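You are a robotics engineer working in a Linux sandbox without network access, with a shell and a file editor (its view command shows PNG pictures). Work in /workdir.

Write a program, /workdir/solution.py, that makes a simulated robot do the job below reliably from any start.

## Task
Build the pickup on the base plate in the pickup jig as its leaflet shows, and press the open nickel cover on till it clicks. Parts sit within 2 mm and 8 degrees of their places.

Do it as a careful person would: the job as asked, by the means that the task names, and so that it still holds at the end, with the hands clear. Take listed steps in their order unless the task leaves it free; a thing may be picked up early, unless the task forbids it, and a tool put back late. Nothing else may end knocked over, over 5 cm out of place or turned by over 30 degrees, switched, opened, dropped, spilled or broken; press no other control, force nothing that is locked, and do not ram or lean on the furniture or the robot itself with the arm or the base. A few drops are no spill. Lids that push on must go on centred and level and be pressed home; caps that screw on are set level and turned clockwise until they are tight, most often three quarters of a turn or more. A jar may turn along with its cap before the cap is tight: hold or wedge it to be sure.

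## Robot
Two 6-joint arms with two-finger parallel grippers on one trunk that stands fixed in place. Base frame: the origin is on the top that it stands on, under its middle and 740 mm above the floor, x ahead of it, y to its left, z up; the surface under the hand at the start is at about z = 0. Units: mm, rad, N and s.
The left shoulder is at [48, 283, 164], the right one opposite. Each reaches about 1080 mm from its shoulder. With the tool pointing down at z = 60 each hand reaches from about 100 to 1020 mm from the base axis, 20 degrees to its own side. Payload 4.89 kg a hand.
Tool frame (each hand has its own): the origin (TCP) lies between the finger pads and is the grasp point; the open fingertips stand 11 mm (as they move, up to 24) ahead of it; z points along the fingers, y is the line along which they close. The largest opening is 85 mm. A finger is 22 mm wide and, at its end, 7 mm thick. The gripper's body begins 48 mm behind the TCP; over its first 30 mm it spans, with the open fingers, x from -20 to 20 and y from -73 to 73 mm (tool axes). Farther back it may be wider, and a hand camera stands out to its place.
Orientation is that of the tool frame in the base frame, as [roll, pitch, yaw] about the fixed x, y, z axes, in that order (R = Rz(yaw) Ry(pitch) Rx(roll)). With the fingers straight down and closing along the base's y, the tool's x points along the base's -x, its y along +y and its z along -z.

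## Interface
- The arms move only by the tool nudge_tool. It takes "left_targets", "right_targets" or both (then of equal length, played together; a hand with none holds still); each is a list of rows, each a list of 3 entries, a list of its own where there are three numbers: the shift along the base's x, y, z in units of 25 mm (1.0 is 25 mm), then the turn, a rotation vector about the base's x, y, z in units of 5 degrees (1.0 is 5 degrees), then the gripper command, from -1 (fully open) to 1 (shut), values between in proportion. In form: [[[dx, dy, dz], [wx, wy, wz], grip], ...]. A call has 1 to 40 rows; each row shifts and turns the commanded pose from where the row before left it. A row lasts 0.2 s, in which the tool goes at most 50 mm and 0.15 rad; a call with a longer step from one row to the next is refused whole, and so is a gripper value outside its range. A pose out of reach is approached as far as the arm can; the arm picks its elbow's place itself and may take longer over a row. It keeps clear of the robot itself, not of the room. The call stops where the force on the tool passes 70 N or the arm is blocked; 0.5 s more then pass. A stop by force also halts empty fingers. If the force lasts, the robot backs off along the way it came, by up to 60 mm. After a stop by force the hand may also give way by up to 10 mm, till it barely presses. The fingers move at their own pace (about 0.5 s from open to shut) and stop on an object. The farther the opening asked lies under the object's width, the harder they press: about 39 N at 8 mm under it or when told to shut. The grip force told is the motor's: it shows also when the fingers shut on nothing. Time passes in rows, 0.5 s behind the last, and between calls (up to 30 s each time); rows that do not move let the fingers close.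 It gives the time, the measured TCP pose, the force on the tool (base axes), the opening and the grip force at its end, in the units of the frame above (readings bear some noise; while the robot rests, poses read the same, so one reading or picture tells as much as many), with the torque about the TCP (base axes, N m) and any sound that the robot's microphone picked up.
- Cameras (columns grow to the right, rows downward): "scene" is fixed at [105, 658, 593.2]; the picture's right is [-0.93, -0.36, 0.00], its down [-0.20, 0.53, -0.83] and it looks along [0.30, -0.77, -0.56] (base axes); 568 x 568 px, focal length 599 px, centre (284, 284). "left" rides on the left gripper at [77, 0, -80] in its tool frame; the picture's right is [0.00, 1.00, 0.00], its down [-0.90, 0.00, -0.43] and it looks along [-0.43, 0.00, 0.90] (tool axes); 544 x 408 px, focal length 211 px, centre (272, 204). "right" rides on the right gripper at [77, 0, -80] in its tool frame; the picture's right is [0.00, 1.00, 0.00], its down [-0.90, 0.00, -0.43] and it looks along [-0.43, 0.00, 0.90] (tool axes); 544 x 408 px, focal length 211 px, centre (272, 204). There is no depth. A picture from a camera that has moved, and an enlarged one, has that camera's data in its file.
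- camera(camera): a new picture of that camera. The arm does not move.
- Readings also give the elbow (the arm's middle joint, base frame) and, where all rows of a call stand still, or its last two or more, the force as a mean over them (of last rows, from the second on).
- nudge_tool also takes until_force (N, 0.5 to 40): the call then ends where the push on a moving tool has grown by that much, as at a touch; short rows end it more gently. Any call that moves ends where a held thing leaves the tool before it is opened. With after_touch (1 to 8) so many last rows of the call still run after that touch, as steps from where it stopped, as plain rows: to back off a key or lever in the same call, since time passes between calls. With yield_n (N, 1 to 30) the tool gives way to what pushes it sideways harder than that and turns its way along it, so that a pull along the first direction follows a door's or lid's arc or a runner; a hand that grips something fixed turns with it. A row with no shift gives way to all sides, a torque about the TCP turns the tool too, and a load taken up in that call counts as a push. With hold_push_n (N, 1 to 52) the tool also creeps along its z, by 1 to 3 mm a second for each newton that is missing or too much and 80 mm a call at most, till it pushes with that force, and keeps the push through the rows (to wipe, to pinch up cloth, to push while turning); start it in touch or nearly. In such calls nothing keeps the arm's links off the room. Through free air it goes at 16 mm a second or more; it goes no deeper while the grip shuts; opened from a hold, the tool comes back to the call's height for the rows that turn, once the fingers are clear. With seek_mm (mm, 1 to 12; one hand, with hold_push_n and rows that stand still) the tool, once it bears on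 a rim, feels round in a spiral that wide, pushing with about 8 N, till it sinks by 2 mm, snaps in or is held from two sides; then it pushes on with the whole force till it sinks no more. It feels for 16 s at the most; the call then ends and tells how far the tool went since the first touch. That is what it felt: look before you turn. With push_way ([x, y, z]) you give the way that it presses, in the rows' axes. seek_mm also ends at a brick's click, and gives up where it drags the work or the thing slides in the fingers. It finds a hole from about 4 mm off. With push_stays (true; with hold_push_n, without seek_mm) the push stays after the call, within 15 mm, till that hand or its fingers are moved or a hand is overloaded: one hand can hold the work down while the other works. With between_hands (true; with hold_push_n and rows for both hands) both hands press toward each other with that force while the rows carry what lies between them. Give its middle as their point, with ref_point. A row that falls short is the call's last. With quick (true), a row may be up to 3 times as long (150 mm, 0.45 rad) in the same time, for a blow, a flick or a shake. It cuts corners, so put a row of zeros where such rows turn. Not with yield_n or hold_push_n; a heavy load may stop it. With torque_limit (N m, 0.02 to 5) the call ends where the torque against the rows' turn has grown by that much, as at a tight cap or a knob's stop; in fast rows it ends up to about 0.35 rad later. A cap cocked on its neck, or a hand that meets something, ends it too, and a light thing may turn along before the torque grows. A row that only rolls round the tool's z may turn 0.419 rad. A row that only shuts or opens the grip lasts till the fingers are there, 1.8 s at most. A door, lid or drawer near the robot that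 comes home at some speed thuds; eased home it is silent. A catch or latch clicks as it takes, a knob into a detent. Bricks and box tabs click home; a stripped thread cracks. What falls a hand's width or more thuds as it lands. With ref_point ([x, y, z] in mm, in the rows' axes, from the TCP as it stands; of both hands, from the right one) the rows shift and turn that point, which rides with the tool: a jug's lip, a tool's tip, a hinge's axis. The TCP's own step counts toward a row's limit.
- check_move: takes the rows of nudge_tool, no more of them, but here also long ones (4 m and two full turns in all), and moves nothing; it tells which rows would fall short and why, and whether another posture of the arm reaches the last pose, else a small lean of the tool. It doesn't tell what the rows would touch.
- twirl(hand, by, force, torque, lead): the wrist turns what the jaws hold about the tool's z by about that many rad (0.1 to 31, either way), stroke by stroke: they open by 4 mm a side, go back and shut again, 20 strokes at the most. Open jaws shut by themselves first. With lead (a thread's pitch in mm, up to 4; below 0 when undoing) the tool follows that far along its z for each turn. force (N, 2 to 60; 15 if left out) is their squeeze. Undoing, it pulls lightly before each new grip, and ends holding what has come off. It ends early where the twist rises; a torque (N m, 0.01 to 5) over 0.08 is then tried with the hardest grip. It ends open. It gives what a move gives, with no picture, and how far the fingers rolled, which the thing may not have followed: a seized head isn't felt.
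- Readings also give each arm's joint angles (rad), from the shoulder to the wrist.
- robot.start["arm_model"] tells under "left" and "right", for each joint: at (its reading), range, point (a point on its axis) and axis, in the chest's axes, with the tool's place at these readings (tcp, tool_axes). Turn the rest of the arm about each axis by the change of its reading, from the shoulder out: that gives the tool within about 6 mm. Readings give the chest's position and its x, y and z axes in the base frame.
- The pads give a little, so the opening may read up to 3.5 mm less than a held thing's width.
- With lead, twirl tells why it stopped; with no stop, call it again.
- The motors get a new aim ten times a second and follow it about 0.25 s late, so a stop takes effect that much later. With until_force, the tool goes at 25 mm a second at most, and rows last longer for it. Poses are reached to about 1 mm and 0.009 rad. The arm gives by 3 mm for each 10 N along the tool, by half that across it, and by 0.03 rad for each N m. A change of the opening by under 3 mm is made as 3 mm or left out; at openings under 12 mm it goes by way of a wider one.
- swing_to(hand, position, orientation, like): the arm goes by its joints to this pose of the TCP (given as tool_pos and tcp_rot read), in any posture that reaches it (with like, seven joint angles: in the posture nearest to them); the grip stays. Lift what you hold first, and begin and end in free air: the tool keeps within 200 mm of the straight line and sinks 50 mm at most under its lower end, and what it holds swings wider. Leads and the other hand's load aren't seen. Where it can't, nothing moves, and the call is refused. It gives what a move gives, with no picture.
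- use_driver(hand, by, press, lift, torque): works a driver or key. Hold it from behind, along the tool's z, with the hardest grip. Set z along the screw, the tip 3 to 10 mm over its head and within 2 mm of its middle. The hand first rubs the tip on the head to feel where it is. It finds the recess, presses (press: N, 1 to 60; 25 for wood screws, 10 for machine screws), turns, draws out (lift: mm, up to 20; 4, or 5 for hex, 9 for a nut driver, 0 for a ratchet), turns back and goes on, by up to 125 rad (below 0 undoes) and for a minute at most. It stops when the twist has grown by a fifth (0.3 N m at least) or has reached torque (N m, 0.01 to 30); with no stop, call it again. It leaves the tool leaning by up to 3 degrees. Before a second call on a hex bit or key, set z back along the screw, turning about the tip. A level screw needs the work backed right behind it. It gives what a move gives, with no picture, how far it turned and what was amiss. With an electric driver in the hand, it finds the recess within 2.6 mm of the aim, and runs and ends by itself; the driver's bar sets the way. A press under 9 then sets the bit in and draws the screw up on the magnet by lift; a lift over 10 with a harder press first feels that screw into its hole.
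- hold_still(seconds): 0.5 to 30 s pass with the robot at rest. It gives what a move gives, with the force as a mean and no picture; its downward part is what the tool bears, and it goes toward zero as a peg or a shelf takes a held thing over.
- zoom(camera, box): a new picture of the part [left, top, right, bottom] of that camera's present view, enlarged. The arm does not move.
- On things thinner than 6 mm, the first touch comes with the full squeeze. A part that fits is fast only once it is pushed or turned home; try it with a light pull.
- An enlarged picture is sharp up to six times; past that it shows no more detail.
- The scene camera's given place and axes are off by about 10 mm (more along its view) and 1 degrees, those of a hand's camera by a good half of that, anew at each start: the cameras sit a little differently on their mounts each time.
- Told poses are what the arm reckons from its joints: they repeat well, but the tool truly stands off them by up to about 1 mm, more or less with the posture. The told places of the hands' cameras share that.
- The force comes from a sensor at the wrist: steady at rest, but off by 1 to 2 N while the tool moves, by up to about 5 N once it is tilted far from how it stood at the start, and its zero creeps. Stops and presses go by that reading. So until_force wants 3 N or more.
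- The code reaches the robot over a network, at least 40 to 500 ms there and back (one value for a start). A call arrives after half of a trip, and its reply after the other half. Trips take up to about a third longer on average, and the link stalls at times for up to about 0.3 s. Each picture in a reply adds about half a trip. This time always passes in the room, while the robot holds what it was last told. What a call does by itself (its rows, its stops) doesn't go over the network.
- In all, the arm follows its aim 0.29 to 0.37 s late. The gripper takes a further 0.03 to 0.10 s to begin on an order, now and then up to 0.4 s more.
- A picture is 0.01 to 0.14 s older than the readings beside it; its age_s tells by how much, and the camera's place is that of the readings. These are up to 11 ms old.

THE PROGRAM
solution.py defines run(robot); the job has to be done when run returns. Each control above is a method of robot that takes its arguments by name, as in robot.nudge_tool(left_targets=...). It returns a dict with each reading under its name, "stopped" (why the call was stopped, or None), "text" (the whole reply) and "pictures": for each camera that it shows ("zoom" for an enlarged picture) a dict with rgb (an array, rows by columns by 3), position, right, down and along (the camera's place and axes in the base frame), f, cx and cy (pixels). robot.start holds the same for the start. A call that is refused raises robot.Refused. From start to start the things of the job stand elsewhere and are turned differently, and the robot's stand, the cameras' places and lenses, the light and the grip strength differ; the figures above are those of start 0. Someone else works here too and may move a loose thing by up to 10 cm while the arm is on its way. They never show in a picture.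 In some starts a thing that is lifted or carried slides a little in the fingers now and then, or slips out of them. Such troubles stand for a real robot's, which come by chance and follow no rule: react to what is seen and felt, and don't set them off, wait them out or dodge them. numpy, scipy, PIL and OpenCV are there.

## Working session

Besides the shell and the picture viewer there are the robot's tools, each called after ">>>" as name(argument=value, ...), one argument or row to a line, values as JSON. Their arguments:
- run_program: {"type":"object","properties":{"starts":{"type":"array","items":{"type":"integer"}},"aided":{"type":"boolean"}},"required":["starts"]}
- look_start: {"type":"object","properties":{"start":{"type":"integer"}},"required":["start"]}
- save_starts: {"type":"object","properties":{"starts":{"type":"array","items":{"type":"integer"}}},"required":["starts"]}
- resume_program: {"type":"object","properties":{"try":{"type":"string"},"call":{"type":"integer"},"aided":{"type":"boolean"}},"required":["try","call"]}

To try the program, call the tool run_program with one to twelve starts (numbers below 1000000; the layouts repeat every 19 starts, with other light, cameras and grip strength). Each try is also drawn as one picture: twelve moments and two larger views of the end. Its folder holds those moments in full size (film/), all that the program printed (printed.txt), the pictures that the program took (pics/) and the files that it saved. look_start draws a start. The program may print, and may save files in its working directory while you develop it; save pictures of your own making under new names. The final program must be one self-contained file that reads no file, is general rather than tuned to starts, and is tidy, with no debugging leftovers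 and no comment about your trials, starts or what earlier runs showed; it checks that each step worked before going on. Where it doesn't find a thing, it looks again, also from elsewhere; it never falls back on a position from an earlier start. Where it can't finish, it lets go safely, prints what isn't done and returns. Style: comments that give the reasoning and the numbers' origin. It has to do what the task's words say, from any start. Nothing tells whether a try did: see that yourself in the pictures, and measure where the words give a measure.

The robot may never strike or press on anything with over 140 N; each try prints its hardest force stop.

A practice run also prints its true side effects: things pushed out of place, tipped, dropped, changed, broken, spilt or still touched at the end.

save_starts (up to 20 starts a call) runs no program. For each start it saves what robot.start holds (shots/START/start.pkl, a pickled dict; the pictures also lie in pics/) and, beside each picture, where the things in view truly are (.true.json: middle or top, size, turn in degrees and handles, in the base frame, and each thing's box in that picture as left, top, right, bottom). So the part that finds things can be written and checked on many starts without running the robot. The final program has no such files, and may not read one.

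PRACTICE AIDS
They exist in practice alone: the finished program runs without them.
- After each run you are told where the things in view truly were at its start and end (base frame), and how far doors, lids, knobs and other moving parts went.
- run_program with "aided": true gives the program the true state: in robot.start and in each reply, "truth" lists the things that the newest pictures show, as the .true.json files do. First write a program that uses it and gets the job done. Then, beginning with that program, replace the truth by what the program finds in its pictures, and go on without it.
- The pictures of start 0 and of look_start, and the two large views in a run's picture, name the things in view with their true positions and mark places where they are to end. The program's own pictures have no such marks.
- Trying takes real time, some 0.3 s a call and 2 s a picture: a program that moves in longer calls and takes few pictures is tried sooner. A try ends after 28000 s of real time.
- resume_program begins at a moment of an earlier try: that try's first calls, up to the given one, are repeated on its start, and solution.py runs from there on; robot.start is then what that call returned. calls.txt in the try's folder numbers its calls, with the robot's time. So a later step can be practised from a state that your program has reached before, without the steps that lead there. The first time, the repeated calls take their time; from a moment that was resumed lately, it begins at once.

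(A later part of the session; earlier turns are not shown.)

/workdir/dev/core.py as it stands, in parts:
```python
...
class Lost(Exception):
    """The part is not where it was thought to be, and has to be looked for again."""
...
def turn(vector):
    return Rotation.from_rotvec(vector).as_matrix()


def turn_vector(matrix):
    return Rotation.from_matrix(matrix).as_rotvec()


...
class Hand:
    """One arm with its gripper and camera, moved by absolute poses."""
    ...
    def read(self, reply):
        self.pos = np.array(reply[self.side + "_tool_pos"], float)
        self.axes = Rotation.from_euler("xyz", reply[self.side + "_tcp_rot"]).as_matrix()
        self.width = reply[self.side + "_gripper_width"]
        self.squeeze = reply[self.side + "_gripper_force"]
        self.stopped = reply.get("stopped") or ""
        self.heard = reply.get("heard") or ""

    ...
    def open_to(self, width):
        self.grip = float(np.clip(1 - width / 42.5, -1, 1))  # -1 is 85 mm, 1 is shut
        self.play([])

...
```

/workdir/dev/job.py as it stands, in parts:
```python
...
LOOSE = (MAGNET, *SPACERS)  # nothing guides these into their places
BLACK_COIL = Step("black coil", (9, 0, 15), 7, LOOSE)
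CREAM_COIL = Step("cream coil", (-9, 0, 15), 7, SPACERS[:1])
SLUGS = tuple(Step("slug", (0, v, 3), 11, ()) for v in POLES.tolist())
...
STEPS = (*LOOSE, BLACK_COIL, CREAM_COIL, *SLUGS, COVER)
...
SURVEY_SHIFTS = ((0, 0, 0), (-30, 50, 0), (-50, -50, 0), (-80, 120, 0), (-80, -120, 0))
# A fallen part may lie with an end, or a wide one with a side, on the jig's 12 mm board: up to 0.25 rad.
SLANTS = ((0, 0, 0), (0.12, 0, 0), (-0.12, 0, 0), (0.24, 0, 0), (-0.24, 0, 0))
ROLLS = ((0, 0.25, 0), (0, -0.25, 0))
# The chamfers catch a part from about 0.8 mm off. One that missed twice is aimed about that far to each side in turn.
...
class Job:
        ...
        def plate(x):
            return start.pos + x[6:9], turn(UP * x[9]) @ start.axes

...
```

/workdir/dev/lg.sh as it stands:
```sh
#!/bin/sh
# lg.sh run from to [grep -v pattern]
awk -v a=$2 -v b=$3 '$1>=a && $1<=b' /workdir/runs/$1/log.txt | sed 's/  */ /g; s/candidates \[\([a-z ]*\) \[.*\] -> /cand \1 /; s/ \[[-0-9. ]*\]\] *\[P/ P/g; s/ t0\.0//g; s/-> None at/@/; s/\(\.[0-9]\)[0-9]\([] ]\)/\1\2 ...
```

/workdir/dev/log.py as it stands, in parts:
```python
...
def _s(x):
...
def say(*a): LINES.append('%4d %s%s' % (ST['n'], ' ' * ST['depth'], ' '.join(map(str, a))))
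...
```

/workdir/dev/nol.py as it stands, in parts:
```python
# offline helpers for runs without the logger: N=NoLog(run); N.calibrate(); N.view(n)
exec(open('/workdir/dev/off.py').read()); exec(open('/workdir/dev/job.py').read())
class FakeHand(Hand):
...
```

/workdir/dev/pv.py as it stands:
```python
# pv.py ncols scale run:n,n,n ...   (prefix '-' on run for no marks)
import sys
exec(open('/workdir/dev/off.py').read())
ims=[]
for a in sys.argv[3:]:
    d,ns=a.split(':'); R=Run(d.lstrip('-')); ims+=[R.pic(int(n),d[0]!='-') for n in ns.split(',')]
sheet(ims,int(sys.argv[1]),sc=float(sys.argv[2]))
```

```bash
cd /workdir; python dev/pv.py 3 0.7 076_start215:212,214,216 && echo ok; W=170 sh dev/lg.sh 076_start215 167 212 | head -30
```

```text
ok
 167 lower [[407.5 66.3 23.8]] -> 0.3 at [407.1 65.8 24.1] F [-1.2 0.3 0.8] w 22.0 q 0.0 STOP
 168 open_to [8.0] @ [407.2 65.9 24.3] F [-0.8 0.4 0.7] w 12.4 q 21.4 
 169 take -> G(-90,0,0)
 169 > put [magnet(0, 0)] t=366
 173 match magnet d[0.6 1.2 0.0] s0.7 fit P(336.0 -58.6 74.9 y0.2 t0.3 s0.59)
 175 match magnet d[0.0 -0.3 0.0] s0.7 fit P(336.0 -60.0 49.5 y0.9 t0.5 s0.72)
 176 match cream coil d[0.0 -1.8 0.0] s0.20
 176 put -> False
 176 > park [0] t=372
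 176 > survey [] t=372
 178 !! thud stopped in row 10 (left hand): the held thing left the tool; the commanded pose is now the measured one
 178 X survey Lost('the part slipped out of the fingers')
 178 X park Lost('the part slipped out of the fingers')
 179 open_to [16.1] @ [469.9 -142.7 256.4] F [0.2 -0.4 1.0] w 16.1 q 0.0 
 183 match magnet d[-2.7 0.9 0.0] s0.23
 183 seated [magnet(0, 0) V183] -> False
 185 cand magnet [[P(445.8 -134.5 4.2 y60.0 s0.90) [457.5 -119.4 364.1]]]
 189 confirm [magnet P(445.8 -134.5 4.2 y60.0 s0.90) [457.5 -119.4 364.1]] -> [magnet P(446.7 -134.5 4.2 y61.5 s0.67) V187 True] m0.9 P(446.5 -134.4 4.2 y61.4 t2.1 s0.83)
 189 > attempt [magnet(0, 0) [magnet P(446.7 -134.5 4.2 y61.5 s0.67) V187 True]] t=389
 190 > grasp [G(-90,0,0) P(446.7 -134.5 4.2 y61.5 s0.67)] t=389
 193 open_to [21.5] @ [446.5 -134.3 94.8] F [-0.6 0.1 0.5] w 22.0 q 0.1 
 194 match magnet d[0.0 -0.6 0.0] s0.9 fit P(446.6 -134.9 4.2 y61.4 s0.83)
 195 lower [[446.6 -134.9 37.2]] -> -1.0 at [446.6 -134.4 36.2] F [-0.6 0.1 -0.2] w 22.0 q 0.0 
 196 match magnet d[0.3 0.0 0.0] s0.9 fit P(446.7 -134.9 4.2 y61.6 s0.95)
 198 lower [[446.7 -134.9 23.8]] -> 0.3 at [446.1 -134.6 24.1] F [-0.6 1.2 3.0] w 22.0 q 0.0 
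 199 open_to [8.0] @ [446.4 -134.9 24.4] F [-1.4 1.1 2.9] w 12.4 q 18.8 
 200 take -> G(-90,0,0)
 200 > put [magnet(0, 0)] t=406
 204 match magnet d[1.2 0.9 0.0] s0.7 fit P(337.0 -58.1 74.4 y1.0 t0.5 s0.68)
 205 !! None stopped in row 3 (left hand): the held thing left the tool; the commanded pose is now the measured one
```

View /workdir/pics/a.png

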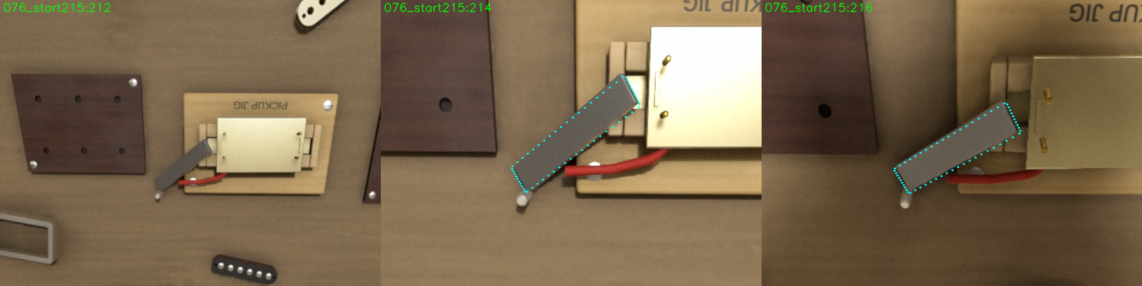

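```bash
cd /workdir; python - <<'E'
s=open('dev/job.py').read()
def rep(a,b):
    global s
    assert s.count(a)==1,(s.count(a),a); s=s.replace(a,b)
rep('''# A fallen part may lie with an end, or a wide one with a side, on the jig's 12 mm board: up to 0.25 rad.
SLANTS = ((0, 0, 0), (0.12, 0, 0), (-0.12, 0, 0), (0.24, 0, 0), (-0.24, 0, 0))
''','''# A fallen part may lean with an end on the jig's walls (up to 0.5 rad), or a wide one with a side on its board.
SLANTS = tuple((0.12 * k, 0, 0) for k in range(-4, 5))
''')
open('dev/job.py','w').write(s)
E
cat > dev/e_drop.py <<'E'

# ---- stress test: lets go of parts at random points of the carry
import random
COVER = COVER._replace(hides=SLUGS[:2]); STEPS = (*LOOSE, BLACK_COIL, CREAM_COIL, *SLUGS[:2], COVER)
DROP = dict(left={s: 1 for s in STEPS}, at=None, rng=None, since=0, todo=99)
_put = Job.put
def put(s, step):
    DROP['rng'] = DROP['rng'] or random.Random(int(1e4 * abs(s.hand.mount).sum()))
    if DROP['left'].get(step):
        DROP['left'][step] -= 1; DROP['at'] = DROP['rng'].choice([1, 1, 1, 1, 2, 3])
    DROP['k'] = 0
    try: return _put(s, step)
    finally: DROP['at'] = None
Job.put = put
_m2 = Hand.move
def move(s, pos, axes=None, *a, **k):
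    j = ST['job']
    if len(j.to_do) < DROP['todo']: DROP['todo'] = len(j.to_do); ST['cap'] = min(ST['n'] + 380, 1050)
    if DROP['at'] is not None and s.loaded:
        if DROP['k'] == DROP['at']:
            DROP['at'] = None; d = np.linalg.norm(np.array(pos) - s.aim)
            f = 1 - DROP['rng'].random() * min(1, 130 / max(d, 1))
            ax = s.aim_axes if axes is None else turn(f * turn_vector(axes @ s.aim_axes.T)) @ s.aim_axes
            _m2(s, s.aim + f * (np.array(pos) - s.aim), ax, *a, **k); say('!! FORCED DROP', _s(s.pos - j.plate.pos), _s(s.axes))
            s.loaded = False; s.open_to(s.width + 6); raise Lost('forced')
        DROP['k'] += 1
    return _m2(s, pos, axes, *a, **k)
Hand.move = move
E
cat dev/core.py dev/vis.py dev/job.py dev/log.py dev/e_drop.py > solution.py; python -c "import solution"
```

```text
(no output)
```

>>> run_program(
  starts=[300,301,302,303,304,305,306,307,308,309,310,311],
  aided=true,
)

```text
start 300: the program ran to its end; ended at 872 s after 522 calls; force stops 0; side effects: none; picture: runs/077_start300/film.png
truly, at the start (base frame, mm): bar magnet middle [322.0, 155.0, 16.0], turned -90.0 degrees; maple spacer middle [278.0, 150.0, 16.0], turned -90.0 degrees; maple spacer middle [362.0, 150.0, 16.0], turned -90.0 degrees; cream slug coil middle [405.0, 27.0, 6.0], turned -83.0 degrees; black screw coil middle [328.0, -263.0, 6.0], turned 146.0 degrees; pole slug middle [233.0, 62.0, 7.0], turned 19.0 degrees; open nickel cover middle [449.0, -63.0, 9.0], turned 41.0 degrees; pickup leaflet middle [624.0, -86.0, 133.0], turned -91.0 degrees; cracked bridge middle [355.0, -350.0, 8.0], turned -90.0 degrees; brass tuner washer middle [400.0, 340.0, 15.0], turned -90.0 degrees; brass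 thumb screw middle [320.0, -447.0, 62.0], turned -90.0 degrees; brass tuner washer middle [400.0, 380.0, 15.0], turned -90.0 degrees; pickup base plate middle [341.0, -13.0, 24.0], turned -90.0 degrees; ukulele tuner middle [319.0, 318.0, 21.0], turned -90.0 degrees; brass tuner washer middle [400.0, 420.0, 15.0], turned -90.0 degrees; ukulele tuner middle [319.0, 368.0, 21.0], turned -90.0 degrees
truly, at the end (base frame, mm): bar magnet middle [334.0, 0.0, 28.0], turned 92.0 degrees; maple spacer middle [278.0, 150.0, 16.0], turned -90.0 degrees; maple spacer middle [332.0, 0.0, 32.0], turned -89.0 degrees; cream slug coil middle [405.0, 27.0, 6.0], turned -83.0 degrees; black screw coil middle [328.0, -263.0, 6.0], turned 146.0 degrees; pole slug middle [233.0, 62.0, 7.0], turned 19.0 degrees; open nickel cover middle [449.0, -63.0, 9.0], turned 41.0 degrees; pickup base plate middle [340.0, -12.0, 24.0], turned -90.0 degrees; ukulele tuner middle [319.0, 318.0, 21.0], turned -90.0 degrees; tuner nut middle [250.0, 318.0, 3.0], turned -90.0 degrees; brass tuner washer middle [400.0, 340.0, 15.0], turned -90.0 degrees; ukulele tuner middle [319.0, 368.0, 21.0], turned -90.0 degrees; tuner nut middle [250.0, 368.0, 3.0], turned -90.0 degrees; brass tuner washer middle [400.0, 380.0, 15.0], turned -90.0 degrees; ukulele tuner middle [319.0, 418.0, 21.0], turned -90.0 degrees; tuner nut middle [250.0, 418.0, 3.0], turned -90.0 degrees
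textlib.redirect_stdout(out): _run(Spy(robot))
                                          ~~~~^^^^^^^^^^^^
  File "solution.py", line 1335, in run
    job.build()
    ~~~~~~~~~^^
  File "solution.py", line 1311, in build
    self.assemble()
    ~~~~~~~~~~~~~^^
  File "solution.py", line 1283, in assemble
    self.attempt(step, self.askew(step, view) or self.find(step.kind))
                                                 ~~~~~~~~~^^^^^^^^^^^
  File "solution.py", line 896, in find
    seen = self.confirm(lie, *guesses[lie].pop(0))
  File "solution.py", line 1423, in _confirm
    ST['best'] = 0; k = len(EV); r = _cf(s, *a); f = [e for e in EV[k:] if e[0] == 'fit' and len(e[1]) == 2][0]
                                     ~~~^^^^^^^
  File "solution.py", line 1386, in g
    try: r = f(s, *a, **k)
             ~^^^^^^^^^^^^
  File "solution.py", line 821, in confirm
    views = [self.overlook(guess.pos, above + shift, 110 if small else 170) for shift in (0, aside)]
             ~~~~~~~~~~~~~^^^^^^^^^^^^^^^^^^^^^^^^^^^^^^^^^^^^^^^^^^^^^^^^^
  File "solution.py", line 759, in overlook
    return self.hand.look(point, span)
           ~~~~~~~~~~~~~~^^^^^^^^^^^^^
  File "solution.py", line 218, in look
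    reply = self.robot.zoom(camera=self.side, box=[*(middle - half), *(middle + half)])
  File "solution.py", line 1369, in f
    if ST["n"] > ST.get("cap", 1500): raise RuntimeError("dev cap")
                                      ^^^^^^^^^^^^^^^^^^^^^^^^^^^^^
RuntimeError: dev cap
 calls 522 t 871.9 retries 27

start 301: the program ran to its end; ended at 1650 s after 877 calls; force stops 0; side effects: none; picture: runs/077_start301/film.png
truly, at the start (base frame, mm): bar magnet middle [322.0, 155.0, 16.0], turned -86.0 degrees; maple spacer middle [278.0, 150.0, 16.0], turned -90.0 degrees; maple spacer middle [362.0, 150.0, 16.0], turned -90.0 degrees; cream slug coil middle [233.0, 83.0, 6.0], turned 91.0 degrees; black screw coil middle [216.0, -101.0, 6.0], turned 44.0 degrees; pole slug middle [461.0, 109.0, 7.0], turned -17.0 degrees; pole slug middle [439.0, 172.0, 7.0], turned 179.0 degrees; open nickel cover middle [438.0, 58.0, 9.0], turned 171.0 degrees; pickup leaflet middle [629.0, 0.0, 133.0], turned -90.0 degrees; tuner leaflet middle [629.0, 610.0, 133.0], turned -90.0 degrees; white bone nut middle [465.0, 475.0, 5.0], turned -90.0 degrees; pickup base plate middle [341.0, -13.0, 24.0], turned -90.0 degrees; brass tuner washer middle [400.0, 380.0, 15.0], turned -90.0 degrees; brass tuner washer middle [400.0, 420.0, 15.0], turned -90.0 degrees; brass tuner washer middle [400.0, 340.0, 15.0], turned -90.0 degrees; brass tuner washer middle [400.0, 460.0, 15.0], turned -90.0 degrees
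truly, at the end (base frame, mm): bar magnet middle [336.0, -1.0, 28.0], turned -91.0 degrees; maple spacer middle [349.0, -1.0, 28.0], turned -92.0 degrees; maple spacer middle [325.0, -1.0, 28.0], turned 90.0 degrees; cream slug coil middle [191.0, -241.0, 6.0], turned -96.0 degrees; black screw coil middle [345.0, -1.0, 35.0], turned -90.0 degrees; open nickel cover middle [438.0, 58.0, 9.0], turned 171.0 degrees; cracked bridge middle [355.0, -350.0, 8.0], turned -90.0 degrees; pickup base plate middle [341.0, -14.0, 24.0], turned -90.0 degrees; cover plate middle [320.0, -520.0, 66.0], turned -90.0 degrees; resonator ukulele middle [320.0, -677.0, 39.0], turned -90.0 degrees; pickup leaflet middle [629.0, 0.0, 133.0], turned -90.0 degrees
textlib.redirect_stdout(out): _run(Spy(robot))
                                          ~~~~^^^^^^^^^^^^
  File "solution.py", line 1335, in run
    job.build()
    ~~~~~~~~~^^
  File "solution.py", line 1311, in build
    self.assemble()
    ~~~~~~~~~~~~~^^
  File "solution.py", line 1283, in assemble
    self.attempt(step, self.askew(step, view) or self.find(step.kind))
                                                 ~~~~~~~~~^^^^^^^^^^^
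  File "solution.py", line 896, in find
    seen = self.confirm(lie, *guesses[lie].pop(0))
  File "solution.py", line 1423, in _confirm
    ST['best'] = 0; k = len(EV); r = _cf(s, *a); f = [e for e in EV[k:] if e[0] == 'fit' and len(e[1]) == 2][0]
                                     ~~~^^^^^^^
  File "solution.py", line 1386, in g
    try: r = f(s, *a, **k)
             ~^^^^^^^^^^^^
  File "solution.py", line 821, in confirm
    views = [self.overlook(guess.pos, above + shift, 110 if small else 170) for shift in (0, aside)]
             ~~~~~~~~~~~~~^^^^^^^^^^^^^^^^^^^^^^^^^^^^^^^^^^^^^^^^^^^^^^^^^
  File "solution.py", line 759, in overlook
    return self.hand.look(point, span)
           ~~~~~~~~~~~~~~^^^^^^^^^^^^^
  File "solution.py", line 218, in look
    reply = self.robot.zoom(camera=self.side, box=[*(middle - half), *(middle + half)])
  File "solution.py", line 1369, in f
    if ST["n"] > ST.get("cap", 1500): raise RuntimeError("dev cap")
                                      ^^^^^^^^^^^^^^^^^^^^^^^^^^^^^
RuntimeError: dev cap
 calls 877 t 1649.9 retries 8

start 302: the program ran to its end; ended at 1629 s after 1051 calls; force stops 0; side effects: none; picture: runs/077_start302/film.png
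truly, at the start (base frame, mm): bar magnet middle [260.0, 104.0, 16.0], turned -90.0 degrees; maple spacer middle [229.0, 100.0, 16.0], turned -89.0 degrees; maple spacer middle [312.0, 100.0, 16.0], turned -90.0 degrees; cream slug coil middle [382.0, 25.0, 6.0], turned 91.0 degrees; black screw coil middle [397.0, -122.0, 6.0], turned -66.0 degrees; pole slug middle [410.0, -57.0, 7.0], turned -130.0 degrees; pole slug middle [419.0, -35.0, 7.0], turned 166.0 degrees; open nickel cover middle [144.0, 23.0, 9.0], turned 62.0 degrees; pickup leaflet middle [568.0, -47.0, 133.0], turned -88.0 degrees; brass tuner washer middle [350.0, 290.0, 15.0], turned -90.0 degrees; brass tuner washer middle [350.0, 330.0, 15.0], turned -90.0 degrees; white bone nut middle [415.0, 425.0, 5.0], turned -90.0 degrees; brass tuner washer middle [350.0, 370.0, 15.0], turned -90.0 degrees; tuner leaflet middle [579.0, 560.0, 133.0], turned -90.0 degrees; brass tuner washer middle [350.0, 410.0, 15.0], turned -90.0 degrees; ukulele tuner middle [269.0, 268.0, 21.0], turned -90.0 degrees
truly, at the end (base frame, mm): bar magnet middle [285.0, -51.0, 28.0], turned -91.0 degrees; maple spacer middle [297.0, -51.0, 28.0], turned -90.0 degrees; maple spacer middle [273.0, -51.0, 28.0], turned 89.0 degrees; cream slug coil middle [276.0, -50.0, 35.0], turned -90.0 degrees; black screw coil middle [295.0, -51.0, 35.0], turned -90.0 degrees; open nickel cover middle [189.0, -8.0, 20.0], turned 49.0 degrees; pickup base plate middle [291.0, -64.0, 24.0], turned -90.0 degrees; tuner nut middle [200.0, 268.0, 3.0], turned -90.0 degrees; ukulele tuner middle [269.0, 268.0, 21.0], turned -90.0 degrees; tuner nut middle [200.0, 318.0, 3.0], turned -90.0 degrees; ukulele tuner middle [269.0, 318.0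, 21.0], turned -90.0 degrees; brass tuner washer middle [350.0, 290.0, 15.0], turned -90.0 degrees; pickup leaflet middle [568.0, -47.0, 133.0], turned -88.0 degrees; brass tuner washer middle [350.0, 330.0, 15.0], turned -90.0 degrees; tuner nut middle [200.0, 368.0, 3.0], turned -90.0 degrees; ukulele tuner middle [269.0, 368.0, 21.0], turned -90.0 degrees
line 1283, in assemble
    self.attempt(step, self.askew(step, view) or self.find(step.kind))
    ~~~~~~~~~~~~^^^^^^^^^^^^^^^^^^^^^^^^^^^^^^^^^^^^^^^^^^^^^^^^^^^^^^
  File "solution.py", line 1386, in g
    try: r = f(s, *a, **k)
             ~^^^^^^^^^^^^
  File "solution.py", line 1266, in attempt
    self.turn_over(seen)
    ~~~~~~~~~~~~~~^^^^^^
  File "solution.py", line 1386, in g
    try: r = f(s, *a, **k)
             ~^^^^^^^^^^^^
  File "solution.py", line 1105, in turn_over
    grip = self.take(seen, 0.0)
  File "solution.py", line 1386, in g
    try: r = f(s, *a, **k)
             ~^^^^^^^^^^^^
  File "solution.py", line 995, in take
    if self.grasp(grip, part):
       ~~~~~~~~~~^^^^^^^^^^^^
  File "solution.py", line 1386, in g
    try: r = f(s, *a, **k)
             ~^^^^^^^^^^^^
  File "solution.py", line 1032, in grasp
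    hand.open_to(grip.opening)
    ~~~~~~~~~~~~^^^^^^^^^^^^^^
  File "solution.py", line 1386, in g
    try: r = f(s, *a, **k)
             ~^^^^^^^^^^^^
  File "solution.py", line 198, in open_to
    self.play([])
    ~~~~~~~~~^^^^
  File "solution.py", line 173, in play
    self.read(self.robot.nudge_tool(**{self.side + "_targets": rows[k:k + 40]}, **options))
              ~~~~~~~~~~~~~~~~~~~~~^^^^^^^^^^^^^^^^^^^^^^^^^^^^^^^^^^^^^^^^^^^^^^^^^^^^^^^
  File "solution.py", line 1369, in f
    if ST["n"] > ST.get("cap", 1500): raise RuntimeError("dev cap")
                                      ^^^^^^^^^^^^^^^^^^^^^^^^^^^^^
RuntimeError: dev cap
 calls 1051 t 1628.5 retries 16

start 303: the program ran to its end; ended at 929 s after 593 calls; force stops 0; side effects: none; picture: runs/077_start303/film.png
truly, at the start (base frame, mm): bar magnet middle [327.0, 48.0, 16.0], turned -79.0 degrees; maple spacer middle [279.0, 52.0, 16.0], turned -89.0 degrees; maple spacer middle [362.0, 50.0, 16.0], turned -90.0 degrees; cream slug coil middle [478.0, -15.0, 6.0], turned -151.0 degrees; black screw coil middle [241.0, -98.0, 6.0], turned 21.0 degrees; pole slug middle [400.0, -211.0, 7.0], turned -148.0 degrees; open nickel cover middle [488.0, -145.0, 9.0], turned -78.0 degrees; pickup leaflet middle [629.0, -100.0, 133.0], turned -90.0 degrees; brass tuner washer middle [400.0, 240.0, 15.0], turned -90.0 degrees; brass tuner washer middle [400.0, 280.0, 15.0], turned -90.0 degrees; brass tuner washer middle [400.0, 320.0, 15.0], turned -90.0 degrees; resonator leaflet middle [629.0, -700.0, 133.0], turned -90.0 degrees; cracked bridge middle [355.0, -450.0, 8.0], turned -90.0 degrees; ukulele tuner middle [319.0, 218.0, 21.0], turned -90.0 degrees; white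 bone nut middle [465.0, 375.0, 5.0], turned -90.0 degrees; brass tuner washer middle [400.0, 360.0, 15.0], turned -90.0 degrees
truly, at the end (base frame, mm): bar magnet middle [337.0, -101.0, 28.0], turned 90.0 degrees; maple spacer middle [363.0, -101.0, 12.0], turned -90.0 degrees; maple spacer middle [325.0, -100.0, 28.0], turned 90.0 degrees; cream slug coil middle [478.0, -15.0, 6.0], turned -151.0 degrees; black screw coil middle [241.0, -98.0, 6.0], turned 21.0 degrees; open nickel cover middle [488.0, -145.0, 9.0], turned -78.0 degrees; pickup leaflet middle [629.0, -100.0, 133.0], turned -90.0 degrees; cracked bridge middle [355.0, -450.0, 8.0], turned -90.0 degrees; pickup base plate middle [341.0, -114.0, 24.0], turned -90.0 degrees; brass thumb screw middle [320.0, -547.0, 62.0], turned -90.0 degrees; resonator leaflet middle [629.0, -700.0, 133.0], turned -90.0 degrees; cover plate middle [320.0, -620.0, 66.0], turned -90.0 degrees; new bridge middle [320.0, -620.0, 58.0], turned -90.0 degrees
~~^^^^^^^
  File "solution.py", line 1386, in g
    try: r = f(s, *a, **k)
             ~^^^^^^^^^^^^
  File "solution.py", line 821, in confirm
    views = [self.overlook(guess.pos, above + shift, 110 if small else 170) for shift in (0, aside)]
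             ~~~~~~~~~~~~~^^^^^^^^^^^^^^^^^^^^^^^^^^^^^^^^^^^^^^^^^^^^^^^^^
  File "solution.py", line 758, in overlook
    self.hand.overlook(point, np.minimum(eye, [self.plate.pos[0] + 130, np.inf, np.inf]))
    ~~~~~~~~~~~~~~~~~~^^^^^^^^^^^^^^^^^^^^^^^^^^^^^^^^^^^^^^^^^^^^^^^^^^^^^^^^^^^^^^^^^^^
  File "solution.py", line 205, in overlook
    self.move(eye - axes @ CAMERA_AT, axes)
    ~~~~~~~~~^^^^^^^^^^^^^^^^^^^^^^^^^^^^^^
  File "solution.py", line 1475, in move
    return _m2(s, pos, axes, *a, **k)
  File "solution.py", line 1402, in _move
    p = s.pos; r = _mv(s, pos, *a, **k)
                   ~~~^^^^^^^^^^^^^^^^^
  File "solution.py", line 181, in move
    self.play(self.rows_to(self.aim, self.aim_axes, pos, axes, step), **options)
    ~~~~~~~~~^^^^^^^^^^^^^^^^^^^^^^^^^^^^^^^^^^^^^^^^^^^^^^^^^^^^^^^^^^^^^^^^^^^
  File "solution.py", line 173, in play
    self.read(self.robot.nudge_tool(**{self.side + "_targets": rows[k:k + 40]}, **options))
              ~~~~~~~~~~~~~~~~~~~~~^^^^^^^^^^^^^^^^^^^^^^^^^^^^^^^^^^^^^^^^^^^^^^^^^^^^^^^
  File "solution.py", line 1369, in f
    if ST["n"] > ST.get("cap", 1500): raise RuntimeError("dev cap")
                                      ^^^^^^^^^^^^^^^^^^^^^^^^^^^^^
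RuntimeError: dev cap
 calls 593 t 929.1 retries 19

start 304: the program ran to its end; ended at 1873 s after 1051 calls; force stops 0; side effects: hb screw coil is still touched; picture: runs/077_start304/film.png
truly, at the start (base frame, mm): bar magnet middle [306.0, 158.0, 16.0], turned -92.0 degrees; maple spacer middle [278.0, 150.0, 16.0], turned -90.0 degrees; maple spacer middle [362.0, 150.0, 16.0], turned -90.0 degrees; cream slug coil middle [454.0, -200.0, 6.0], turned -1.0 degrees; black screw coil middle [205.0, -15.0, 6.0], turned -102.0 degrees; pole slug middle [250.0, 25.0, 7.0], turned -124.0 degrees; pole slug middle [307.0, 235.0, 7.0], turned 97.0 degrees; pole slug middle [268.0, -35.0, 7.0], turned 145.0 degrees; pole slug middle [168.0, -99.0, 7.0], turned 49.0 degrees; open nickel cover middle [457.0, -32.0, 9.0], turned 16.0 degrees; pickup leaflet middle [629.0, 0.0, 133.0], turned -90.0 degrees; pickup base plate middle [341.0, -13.0, 24.0], turned -90.0 degrees; cracked bridge middle [355.0, -350.0, 8.0], turned -90.0 degrees; brass tuner washer middle [400.0, 340.0, 15.0], turned -90.0 degrees; brass tuner washer middle [400.0, 380.0, 15.0], turned -90.0 degrees; brass tuner washer middle [400.0, 420.0, 15.0], turned -90.0 degrees
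truly, at the end (base frame, mm): bar magnet middle [335.0, -1.0, 28.0], turned -90.0 degrees; maple spacer middle [324.0, 0.0, 28.0], turned 90.0 degrees; maple spacer middle [349.0, 0.0, 28.0], turned -90.0 degrees; cream slug coil middle [454.0, -200.0, 6.0], turned -1.0 degrees; black screw coil middle [181.0, 107.0, 82.0], turned -176.0 degrees; pole slug middle [307.0, 235.0, 7.0], turned 97.0 degrees; open nickel cover middle [457.0, -32.0, 9.0], turned 16.0 degrees; pickup base plate middle [341.0, -13.0, 24.0], turned -90.0 degrees; tuner nut middle [250.0, 318.0, 3.0], turned -90.0 degrees; ukulele tuner middle [319.0, 318.0, 21.0], turned -90.0 degrees; tuner nut middle [250.0, 368.0, 3.0], turned -90.0 degrees; ukulele tuner middle [319.0, 368.0, 21.0], turned -90.0 degrees; brass tuner washer middle [400.0, 340.0, 15.0], turned -90.0 degrees; tuner nut middle [250.0, 418.0, 3.0], turned -90.0 degrees; ukulele tuner middle [319.0, 418.0, 21.0], turned -90.0 degrees; brass tuner washer middle [400.0, 380.0, 15.0], turned -90.0 degrees
 grip.twist, 180), grip.pitch), 4.0 if across else 8.0)
    ~~~~~~~~~~~~~^^^^^^^^^^^^^^^^^^^^^^^^^^^^^^^^^^^^^^^^^^^^^^^^^^^^^^^^^^^^^^^^^^^^^^^^^^^^^^^^^^^^^^^^^^^
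  File "solution.py", line 1386, in g
    try: r = f(s, *a, **k)
             ~^^^^^^^^^^^^
  File "solution.py", line 1070, in set_down
    self.travel(pos, axes)
    ~~~~~~~~~~~^^^^^^^^^^^
  File "solution.py", line 743, in travel
    return self.go(np.r_[pos[:2], TRAVEL], axes)
           ~~~~~~~^^^^^^^^^^^^^^^^^^^^^^^^^^^^^^
  File "solution.py", line 735, in go
    return self.hand.reaches((pos, axes)) and self.hand.move(pos, axes)
                                              ~~~~~~~~~~~~~~^^^^^^^^^^^
  File "solution.py", line 1475, in move
    return _m2(s, pos, axes, *a, **k)
  File "solution.py", line 1402, in _move
    p = s.pos; r = _mv(s, pos, *a, **k)
                   ~~~^^^^^^^^^^^^^^^^^
  File "solution.py", line 181, in move
    self.play(self.rows_to(self.aim, self.aim_axes, pos, axes, step), **options)
    ~~~~~~~~~^^^^^^^^^^^^^^^^^^^^^^^^^^^^^^^^^^^^^^^^^^^^^^^^^^^^^^^^^^^^^^^^^^^
  File "solution.py", line 173, in play
    self.read(self.robot.nudge_tool(**{self.side + "_targets": rows[k:k + 40]}, **options))
              ~~~~~~~~~~~~~~~~~~~~~^^^^^^^^^^^^^^^^^^^^^^^^^^^^^^^^^^^^^^^^^^^^^^^^^^^^^^^
  File "solution.py", line 1369, in f
    if ST["n"] > ST.get("cap", 1500): raise RuntimeError("dev cap")
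                                      ^^^^^^^^^^^^^^^^^^^^^^^^^^^^^
RuntimeError: dev cap
 calls 1051 t 1872.5 retries 17

start 305: the program ran to its end; ended at 1517 s after 1051 calls; force stops 0; side effects: none; picture: runs/077_start305/film.png
truly, at the start (base frame, mm): bar magnet middle [329.0, 648.0, 16.0], turned -97.0 degrees; maple spacer middle [278.0, 650.0, 16.0], turned -90.0 degrees; maple spacer middle [362.0, 650.0, 16.0], turned -90.0 degrees; cream slug coil middle [296.0, 742.0, 6.0], turned -109.0 degrees; black screw coil middle [236.0, 492.0, 6.0], turned 24.0 degrees; open nickel cover middle [401.0, 746.0, 9.0], turned -169.0 degrees; tuner nut middle [250.0, 918.0, 3.0], turned -90.0 degrees; tuner nut middle [250.0, 968.0, 3.0], turned -90.0 degrees; tuner nut middle [250.0, 868.0, 3.0], turned -90.0 degrees; ukulele tuner middle [319.0, 918.0, 21.0], turned -90.0 degrees; ukulele tuner middle [319.0, 968.0, 21.0], turned -90.0 degrees; ukulele tuner middle [319.0, 868.0, 21.0], turned -90.0 degrees; tuner nut middle [250.0, 818.0, 3.0], turned -90.0 degrees; brass thumb screw middle [320.0, 53.0, 62.0], turned -90.0 degrees; ukulele tuner middle [319.0, 818.0, 21.0], turned -90.0 degrees; cover plate middle [320.0, -20.0, 66.0], turned -90.0 degrees
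truly, at the end (base frame, mm): bar magnet middle [336.0, 502.0, 28.0], turned 90.0 degrees; maple spacer middle [347.0, 500.0, 28.0], turned -91.0 degrees; maple spacer middle [322.0, 500.0, 28.0], turned 90.0 degrees; cream slug coil middle [326.0, 501.0, 35.0], turned -90.0 degrees; black screw coil middle [344.0, 501.0, 35.0], turned 90.0 degrees; pole slug middle [404.0, 584.0, 7.0], turned -168.0 degrees; open nickel cover middle [445.0, 610.0, 9.0], turned -1.0 degrees; pickup base plate middle [341.0, 488.0, 24.0], turned -90.0 degrees; pickup leaflet middle [621.0, 516.0, 133.0], turned -89.0 degrees; brass tuner washer middle [400.0, 840.0, 15.0], turned -90.0 degrees; ukulele tuner middle [319.0, 818.0, 21.0], turned -90.0 degrees; brass tuner washer middle [400.0, 880.0, 15.0], turned -90.0 degrees; tuner nut middle [250.0, 818.0, 3.0], turned -90.0 degrees; ukulele tuner middle [319.0, 868.0, 21.0], turned -90.0 degrees; brass tuner washer middle [400.0, 920.0, 15.0], turned -90.0 degrees; tuner nut middle [250.0, 868.0, 3.0], turned -90.0 degrees
tion.py", line 1283, in assemble
    self.attempt(step, self.askew(step, view) or self.find(step.kind))
    ~~~~~~~~~~~~^^^^^^^^^^^^^^^^^^^^^^^^^^^^^^^^^^^^^^^^^^^^^^^^^^^^^^
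  File "solution.py", line 1386, in g
    try: r = f(s, *a, **k)
             ~^^^^^^^^^^^^
  File "solution.py", line 1266, in attempt
    self.turn_over(seen)
    ~~~~~~~~~~~~~~^^^^^^
  File "solution.py", line 1386, in g
    try: r = f(s, *a, **k)
             ~^^^^^^^^^^^^
  File "solution.py", line 1097, in turn_over
    if self.grasp(Grip(kind, 90 * round(twist / 90), -65, offset, depth), part):
       ~~~~~~~~~~^^^^^^^^^^^^^^^^^^^^^^^^^^^^^^^^^^^^^^^^^^^^^^^^^^^^^^^^^^^^^^
  File "solution.py", line 1386, in g
    try: r = f(s, *a, **k)
             ~^^^^^^^^^^^^
  File "solution.py", line 1048, in grasp
    hand.open_to(grip.width - (4.5 if depth < 6 else 10))
    ~~~~~~~~~~~~^^^^^^^^^^^^^^^^^^^^^^^^^^^^^^^^^^^^^^^^^
  File "solution.py", line 1386, in g
    try: r = f(s, *a, **k)
             ~^^^^^^^^^^^^
  File "solution.py", line 198, in open_to
    self.play([])
    ~~~~~~~~~^^^^
  File "solution.py", line 173, in play
    self.read(self.robot.nudge_tool(**{self.side + "_targets": rows[k:k + 40]}, **options))
              ~~~~~~~~~~~~~~~~~~~~~^^^^^^^^^^^^^^^^^^^^^^^^^^^^^^^^^^^^^^^^^^^^^^^^^^^^^^^
  File "solution.py", line 1369, in f
    if ST["n"] > ST.get("cap", 1500): raise RuntimeError("dev cap")
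                                      ^^^^^^^^^^^^^^^^^^^^^^^^^^^^^
RuntimeError: dev cap
 calls 1051 t 1517.3 retries 16

start 306: the program ran to its end; ended at 1829 s after 1051 calls; force stops 0; side effects: hb cover is still touched; picture: runs/077_start306/film.png
truly, at the start (base frame, mm): bar magnet middle [327.0, 156.0, 16.0], turned -91.0 degrees; maple spacer middle [282.0, 151.0, 16.0], turned -91.0 degrees; maple spacer middle [362.0, 150.0, 16.0], turned -90.0 degrees; cream slug coil middle [200.0, -128.0, 6.0], turned 24.0 degrees; black screw coil middle [178.0, -225.0, 6.0], turned -91.0 degrees; pole slug middle [438.0, -60.0, 7.0], turned 34.0 degrees; open nickel cover middle [460.0, -135.0, 9.0], turned 89.0 degrees; pickup leaflet middle [614.0, 61.0, 133.0], turned -86.0 degrees; brass tuner washer middle [400.0, 340.0, 15.0], turned -90.0 degrees; brass tuner washer middle [400.0, 380.0, 15.0], turned -90.0 degrees; brass tuner washer middle [400.0, 420.0, 15.0], turned -90.0 degrees; ukulele tuner middle [319.0, 318.0, 21.0], turned -90.0 degrees; brass tuner washer middle [400.0, 460.0, 15.0], turned -90.0 degrees; ukulele tuner middle [319.0, 368.0, 21.0], turned -90.0 degrees; white bone nut middle [465.0, 475.0, 5.0], turned -90.0 degrees; pickup base plate middle [341.0, -13.0, 24.0], turned -90.0 degrees
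truly, at the end (base frame, mm): bar magnet middle [337.0, 0.0, 28.0], turned 90.0 degrees; maple spacer middle [348.0, 0.0, 28.0], turned -90.0 degrees; maple spacer middle [323.0, 0.0, 28.0], turned 89.0 degrees; cream slug coil middle [327.0, 0.0, 35.0], turned -90.0 degrees; black screw coil middle [345.0, 0.0, 35.0], turned -89.0 degrees; pole slug middle [480.0, -66.0, 2.0], turned -30.0 degrees; pole slug middle [420.0, -64.0, 2.0], turned -125.0 degrees; open nickel cover middle [458.0, -50.0, 16.0], turned 150.0 degrees; pickup base plate middle [341.0, -13.0, 24.0], turned -90.0 degrees; pickup leaflet middle [614.0, 61.0, 133.0], turned -86.0 degrees; cracked bridge middle [355.0, -350.0, 8.0], turned -90.0 degrees; brass tuner washer middle [400.0, 340.0, 15.0], turned -90.0 degrees; ukulele tuner middle [319.0, 318.0, 21.0], turned -90.0 degrees; brass thumb screw middle [320.0, -447.0, 62.0], turned -90.0 degrees; tuner nut middle [250.0, 318.0, 3.0], turned -90.0 degrees; brass tuner washer middle [400.0, 380.0, 15.0], turned -90.0 degrees
"solution.py", line 1106, in turn_over
    self.set_down(spot, tool_axes(yaw + wrap(across + grip.twist, 180), grip.pitch), 4.0 if across else 8.0)
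    ~~~~~~~~~~~~~^^^^^^^^^^^^^^^^^^^^^^^^^^^^^^^^^^^^^^^^^^^^^^^^^^^^^^^^^^^^^^^^^^^^^^^^^^^^^^^^^^^^^^^^^^^
  File "solution.py", line 1386, in g
    try: r = f(s, *a, **k)
             ~^^^^^^^^^^^^
  File "solution.py", line 1070, in set_down
    self.travel(pos, axes)
    ~~~~~~~~~~~^^^^^^^^^^^
  File "solution.py", line 742, in travel
    self.rise()
    ~~~~~~~~~^^
  File "solution.py", line 739, in rise
    self.hand.move([*self.hand.aim[:2], TRAVEL], step=15)
    ~~~~~~~~~~~~~~^^^^^^^^^^^^^^^^^^^^^^^^^^^^^^^^^^^^^^^
  File "solution.py", line 1475, in move
    return _m2(s, pos, axes, *a, **k)
  File "solution.py", line 1402, in _move
    p = s.pos; r = _mv(s, pos, *a, **k)
                   ~~~^^^^^^^^^^^^^^^^^
  File "solution.py", line 181, in move
    self.play(self.rows_to(self.aim, self.aim_axes, pos, axes, step), **options)
    ~~~~~~~~~^^^^^^^^^^^^^^^^^^^^^^^^^^^^^^^^^^^^^^^^^^^^^^^^^^^^^^^^^^^^^^^^^^^
  File "solution.py", line 173, in play
    self.read(self.robot.nudge_tool(**{self.side + "_targets": rows[k:k + 40]}, **options))
              ~~~~~~~~~~~~~~~~~~~~~^^^^^^^^^^^^^^^^^^^^^^^^^^^^^^^^^^^^^^^^^^^^^^^^^^^^^^^
  File "solution.py", line 1369, in f
    if ST["n"] > ST.get("cap", 1500): raise RuntimeError("dev cap")
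                                      ^^^^^^^^^^^^^^^^^^^^^^^^^^^^^
RuntimeError: dev cap
 calls 1051 t 1829.0 retries 10

start 307: the program ran to its end; ended at 1625 s after 882 calls; force stops 0; side effects: none; picture: runs/077_start307/film.png
truly, at the start (base frame, mm): bar magnet middle [279.0, 205.0, 16.0], turned -90.0 degrees; maple spacer middle [228.0, 200.0, 16.0], turned -90.0 degrees; maple spacer middle [312.0, 200.0, 16.0], turned -90.0 degrees; cream slug coil middle [426.0, 158.0, 6.0], turned 102.0 degrees; black screw coil middle [146.0, 123.0, 6.0], turned -80.0 degrees; pole slug middle [371.0, 150.0, 7.0], turned -53.0 degrees; pole slug middle [371.0, -91.0, 7.0], turned -105.0 degrees; pole slug middle [408.0, 103.0, 7.0], turned 62.0 degrees; open nickel cover middle [152.0, -81.0, 9.0], turned 63.0 degrees; pickup leaflet middle [578.0, 84.0, 133.0], turned -91.0 degrees; cracked bridge middle [305.0, -300.0, 8.0], turned -90.0 degrees; brass tuner washer middle [350.0, 390.0, 15.0], turned -90.0 degrees; brass tuner washer middle [350.0, 430.0, 15.0], turned -90.0 degrees; pickup base plate middle [291.0, 37.0, 24.0], turned -90.0 degrees; brass thumb screw middle [270.0, -397.0, 62.0], turned -90.0 degrees; brass tuner washer middle [350.0, 470.0, 15.0], turned -90.0 degrees
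truly, at the end (base frame, mm): bar magnet middle [285.0, 51.0, 28.0], turned -92.0 degrees; maple spacer middle [298.0, 52.0, 28.0], turned -91.0 degrees; maple spacer middle [273.0, 51.0, 28.0], turned -90.0 degrees; cream slug coil middle [145.0, 60.0, 9.0], turned -176.0 degrees; black screw coil middle [294.0, 51.0, 35.0], turned 89.0 degrees; pole slug middle [371.0, -91.0, 7.0], turned -105.0 degrees; pole slug middle [336.0, -192.0, 7.0], turned 148.0 degrees; pole slug middle [332.0, -218.0, 7.0], turned -146.0 degrees; pole slug middle [258.0, -195.0, 7.0], turned -166.0 degrees; open nickel cover middle [152.0, -81.0, 9.0], turned 63.0 degrees; pickup base plate middle [290.0, 38.0, 24.0], turned -90.0 degrees; pickup leaflet middle [578.0, 84.0, 133.0], turned -91.0 degrees; ukulele tuner middle [269.0, 368.0, 21.0], turned -90.0 degrees; brass tuner washer middle [350.0, 390.0, 15.0], turned -90.0 degrees; cracked bridge middle [305.0, -300.0, 8.0], turned -90.0 degrees; tuner nut middle [200.0, 368.0, 3.0], turned -90.0 degrees
textlib.redirect_stdout(out): _run(Spy(robot))
                                          ~~~~^^^^^^^^^^^^
  File "solution.py", line 1335, in run
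    job.build()
    ~~~~~~~~~^^
  File "solution.py", line 1311, in build
    self.assemble()
    ~~~~~~~~~~~~~^^
  File "solution.py", line 1283, in assemble
    self.attempt(step, self.askew(step, view) or self.find(step.kind))
                                                 ~~~~~~~~~^^^^^^^^^^^
  File "solution.py", line 896, in find
    seen = self.confirm(lie, *guesses[lie].pop(0))
  File "solution.py", line 1423, in _confirm
    ST['best'] = 0; k = len(EV); r = _cf(s, *a); f = [e for e in EV[k:] if e[0] == 'fit' and len(e[1]) == 2][0]
                                     ~~~^^^^^^^
  File "solution.py", line 1386, in g
    try: r = f(s, *a, **k)
             ~^^^^^^^^^^^^
  File "solution.py", line 821, in confirm
    views = [self.overlook(guess.pos, above + shift, 110 if small else 170) for shift in (0, aside)]
             ~~~~~~~~~~~~~^^^^^^^^^^^^^^^^^^^^^^^^^^^^^^^^^^^^^^^^^^^^^^^^^
  File "solution.py", line 759, in overlook
    return self.hand.look(point, span)
           ~~~~~~~~~~~~~~^^^^^^^^^^^^^
  File "solution.py", line 218, in look
    reply = self.robot.zoom(camera=self.side, box=[*(middle - half), *(middle + half)])
  File "solution.py", line 1369, in f
    if ST["n"] > ST.get("cap", 1500): raise RuntimeError("dev cap")
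                                      ^^^^^^^^^^^^^^^^^^^^^^^^^^^^^
RuntimeError: dev cap
 calls 882 t 1624.7 retries 6

start 308: the program ran to its end; ended at 1358 s after 897 calls; force stops 0; side effects: none; picture: runs/077_start308/film.png
truly, at the start (base frame, mm): bar magnet middle [320.0, 250.0, 16.0], turned -90.0 degrees; maple spacer middle [278.0, 250.0, 16.0], turned -90.0 degrees; maple spacer middle [360.0, 249.0, 16.0], turned -86.0 degrees; cream slug coil middle [414.0, -42.0, 6.0], turned -130.0 degrees; black screw coil middle [208.0, -7.0, 6.0], turned 85.0 degrees; pole slug middle [379.0, 184.0, 7.0], turned -162.0 degrees; pole slug middle [394.0, -157.0, 7.0], turned -178.0 degrees; open nickel cover middle [451.0, 147.0, 9.0], turned 107.0 degrees; pickup leaflet middle [623.0, 120.0, 133.0], turned -91.0 degrees; brass thumb screw middle [320.0, -347.0, 62.0], turned -90.0 degrees; cracked bridge middle [355.0, -250.0, 8.0], turned -90.0 degrees; pickup base plate middle [341.0, 87.0, 24.0], turned -90.0 degrees; cover plate middle [320.0, -420.0, 66.0], turned -90.0 degrees; resonator leaflet middle [629.0, -500.0, 133.0], turned -90.0 degrees; new bridge middle [320.0, -420.0, 58.0], turned -90.0 degrees; brass tuner washer middle [400.0, 440.0, 15.0], turned -90.0 degrees
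truly, at the end (base frame, mm): bar magnet middle [336.0, 99.0, 28.0], turned -89.0 degrees; maple spacer middle [348.0, 100.0, 28.0], turned -90.0 degrees; maple spacer middle [323.0, 99.0, 28.0], turned 90.0 degrees; cream slug coil middle [326.0, 99.0, 35.0], turned -90.0 degrees; black screw coil middle [344.0, 100.0, 35.0], turned 90.0 degrees; pole slug middle [326.0, 85.0, 38.0], turned -164.0 degrees; pole slug middle [326.0, 74.0, 38.0], turned -101.0 degrees; open nickel cover middle [335.0, 100.0, 35.0], turned 90.0 degrees; pickup base plate middle [341.0, 87.0, 24.0], turned -90.0 degrees; pickup leaflet middle [623.0, 120.0, 133.0], turned -91.0 degrees; ukulele tuner middle [319.0, 418.0, 21.0], turned -90.0 degrees; tuner nut middle [250.0, 418.0, 3.0], turned -90.0 degrees; brass tuner washer middle [400.0, 440.0, 15.0], turned -90.0 degrees; cracked bridge middle [355.0, -250.0, 8.0], turned -90.0 degrees; ukulele tuner middle [319.0, 468.0, 21.0], turned -90.0 degrees; tuner nut middle [250.0, 468.0, 3.0], turned -90.0 degrees
 calls 897 t 1357.6 retries 8

start 309: the program ran to its end; ended at 1196 s after 684 calls; force stops 0; side effects: none; picture: runs/077_start309/film.png
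truly, at the start (base frame, mm): bar magnet middle [315.0, 45.0, 16.0], turned -91.0 degrees; maple spacer middle [278.0, 50.0, 16.0], turned -90.0 degrees; maple spacer middle [354.0, 52.0, 16.0], turned -89.0 degrees; cream slug coil middle [191.0, -1.0, 6.0], turned -165.0 degrees; black screw coil middle [175.0, -70.0, 6.0], turned -73.0 degrees; pole slug middle [423.0, -10.0, 7.0], turned -131.0 degrees; pole slug middle [396.0, -320.0, 7.0], turned -172.0 degrees; pole slug middle [494.0, -139.0, 7.0], turned 163.0 degrees; open nickel cover middle [434.0, -197.0, 9.0], turned 46.0 degrees; pickup leaflet middle [623.0, 19.0, 133.0], turned -91.0 degrees; brass tuner washer middle [400.0, 240.0, 15.0], turned -90.0 degrees; brass tuner washer middle [400.0, 280.0, 15.0], turned -90.0 degrees; brass tuner washer middle [400.0, 320.0, 15.0], turned -90.0 degrees; white bone nut middle [465.0, 375.0, 5.0], turned -90.0 degrees; ukulele tuner middle [319.0, 218.0, 21.0], turned -90.0 degrees; brass tuner washer middle [400.0, 360.0, 15.0], turned -90.0 degrees
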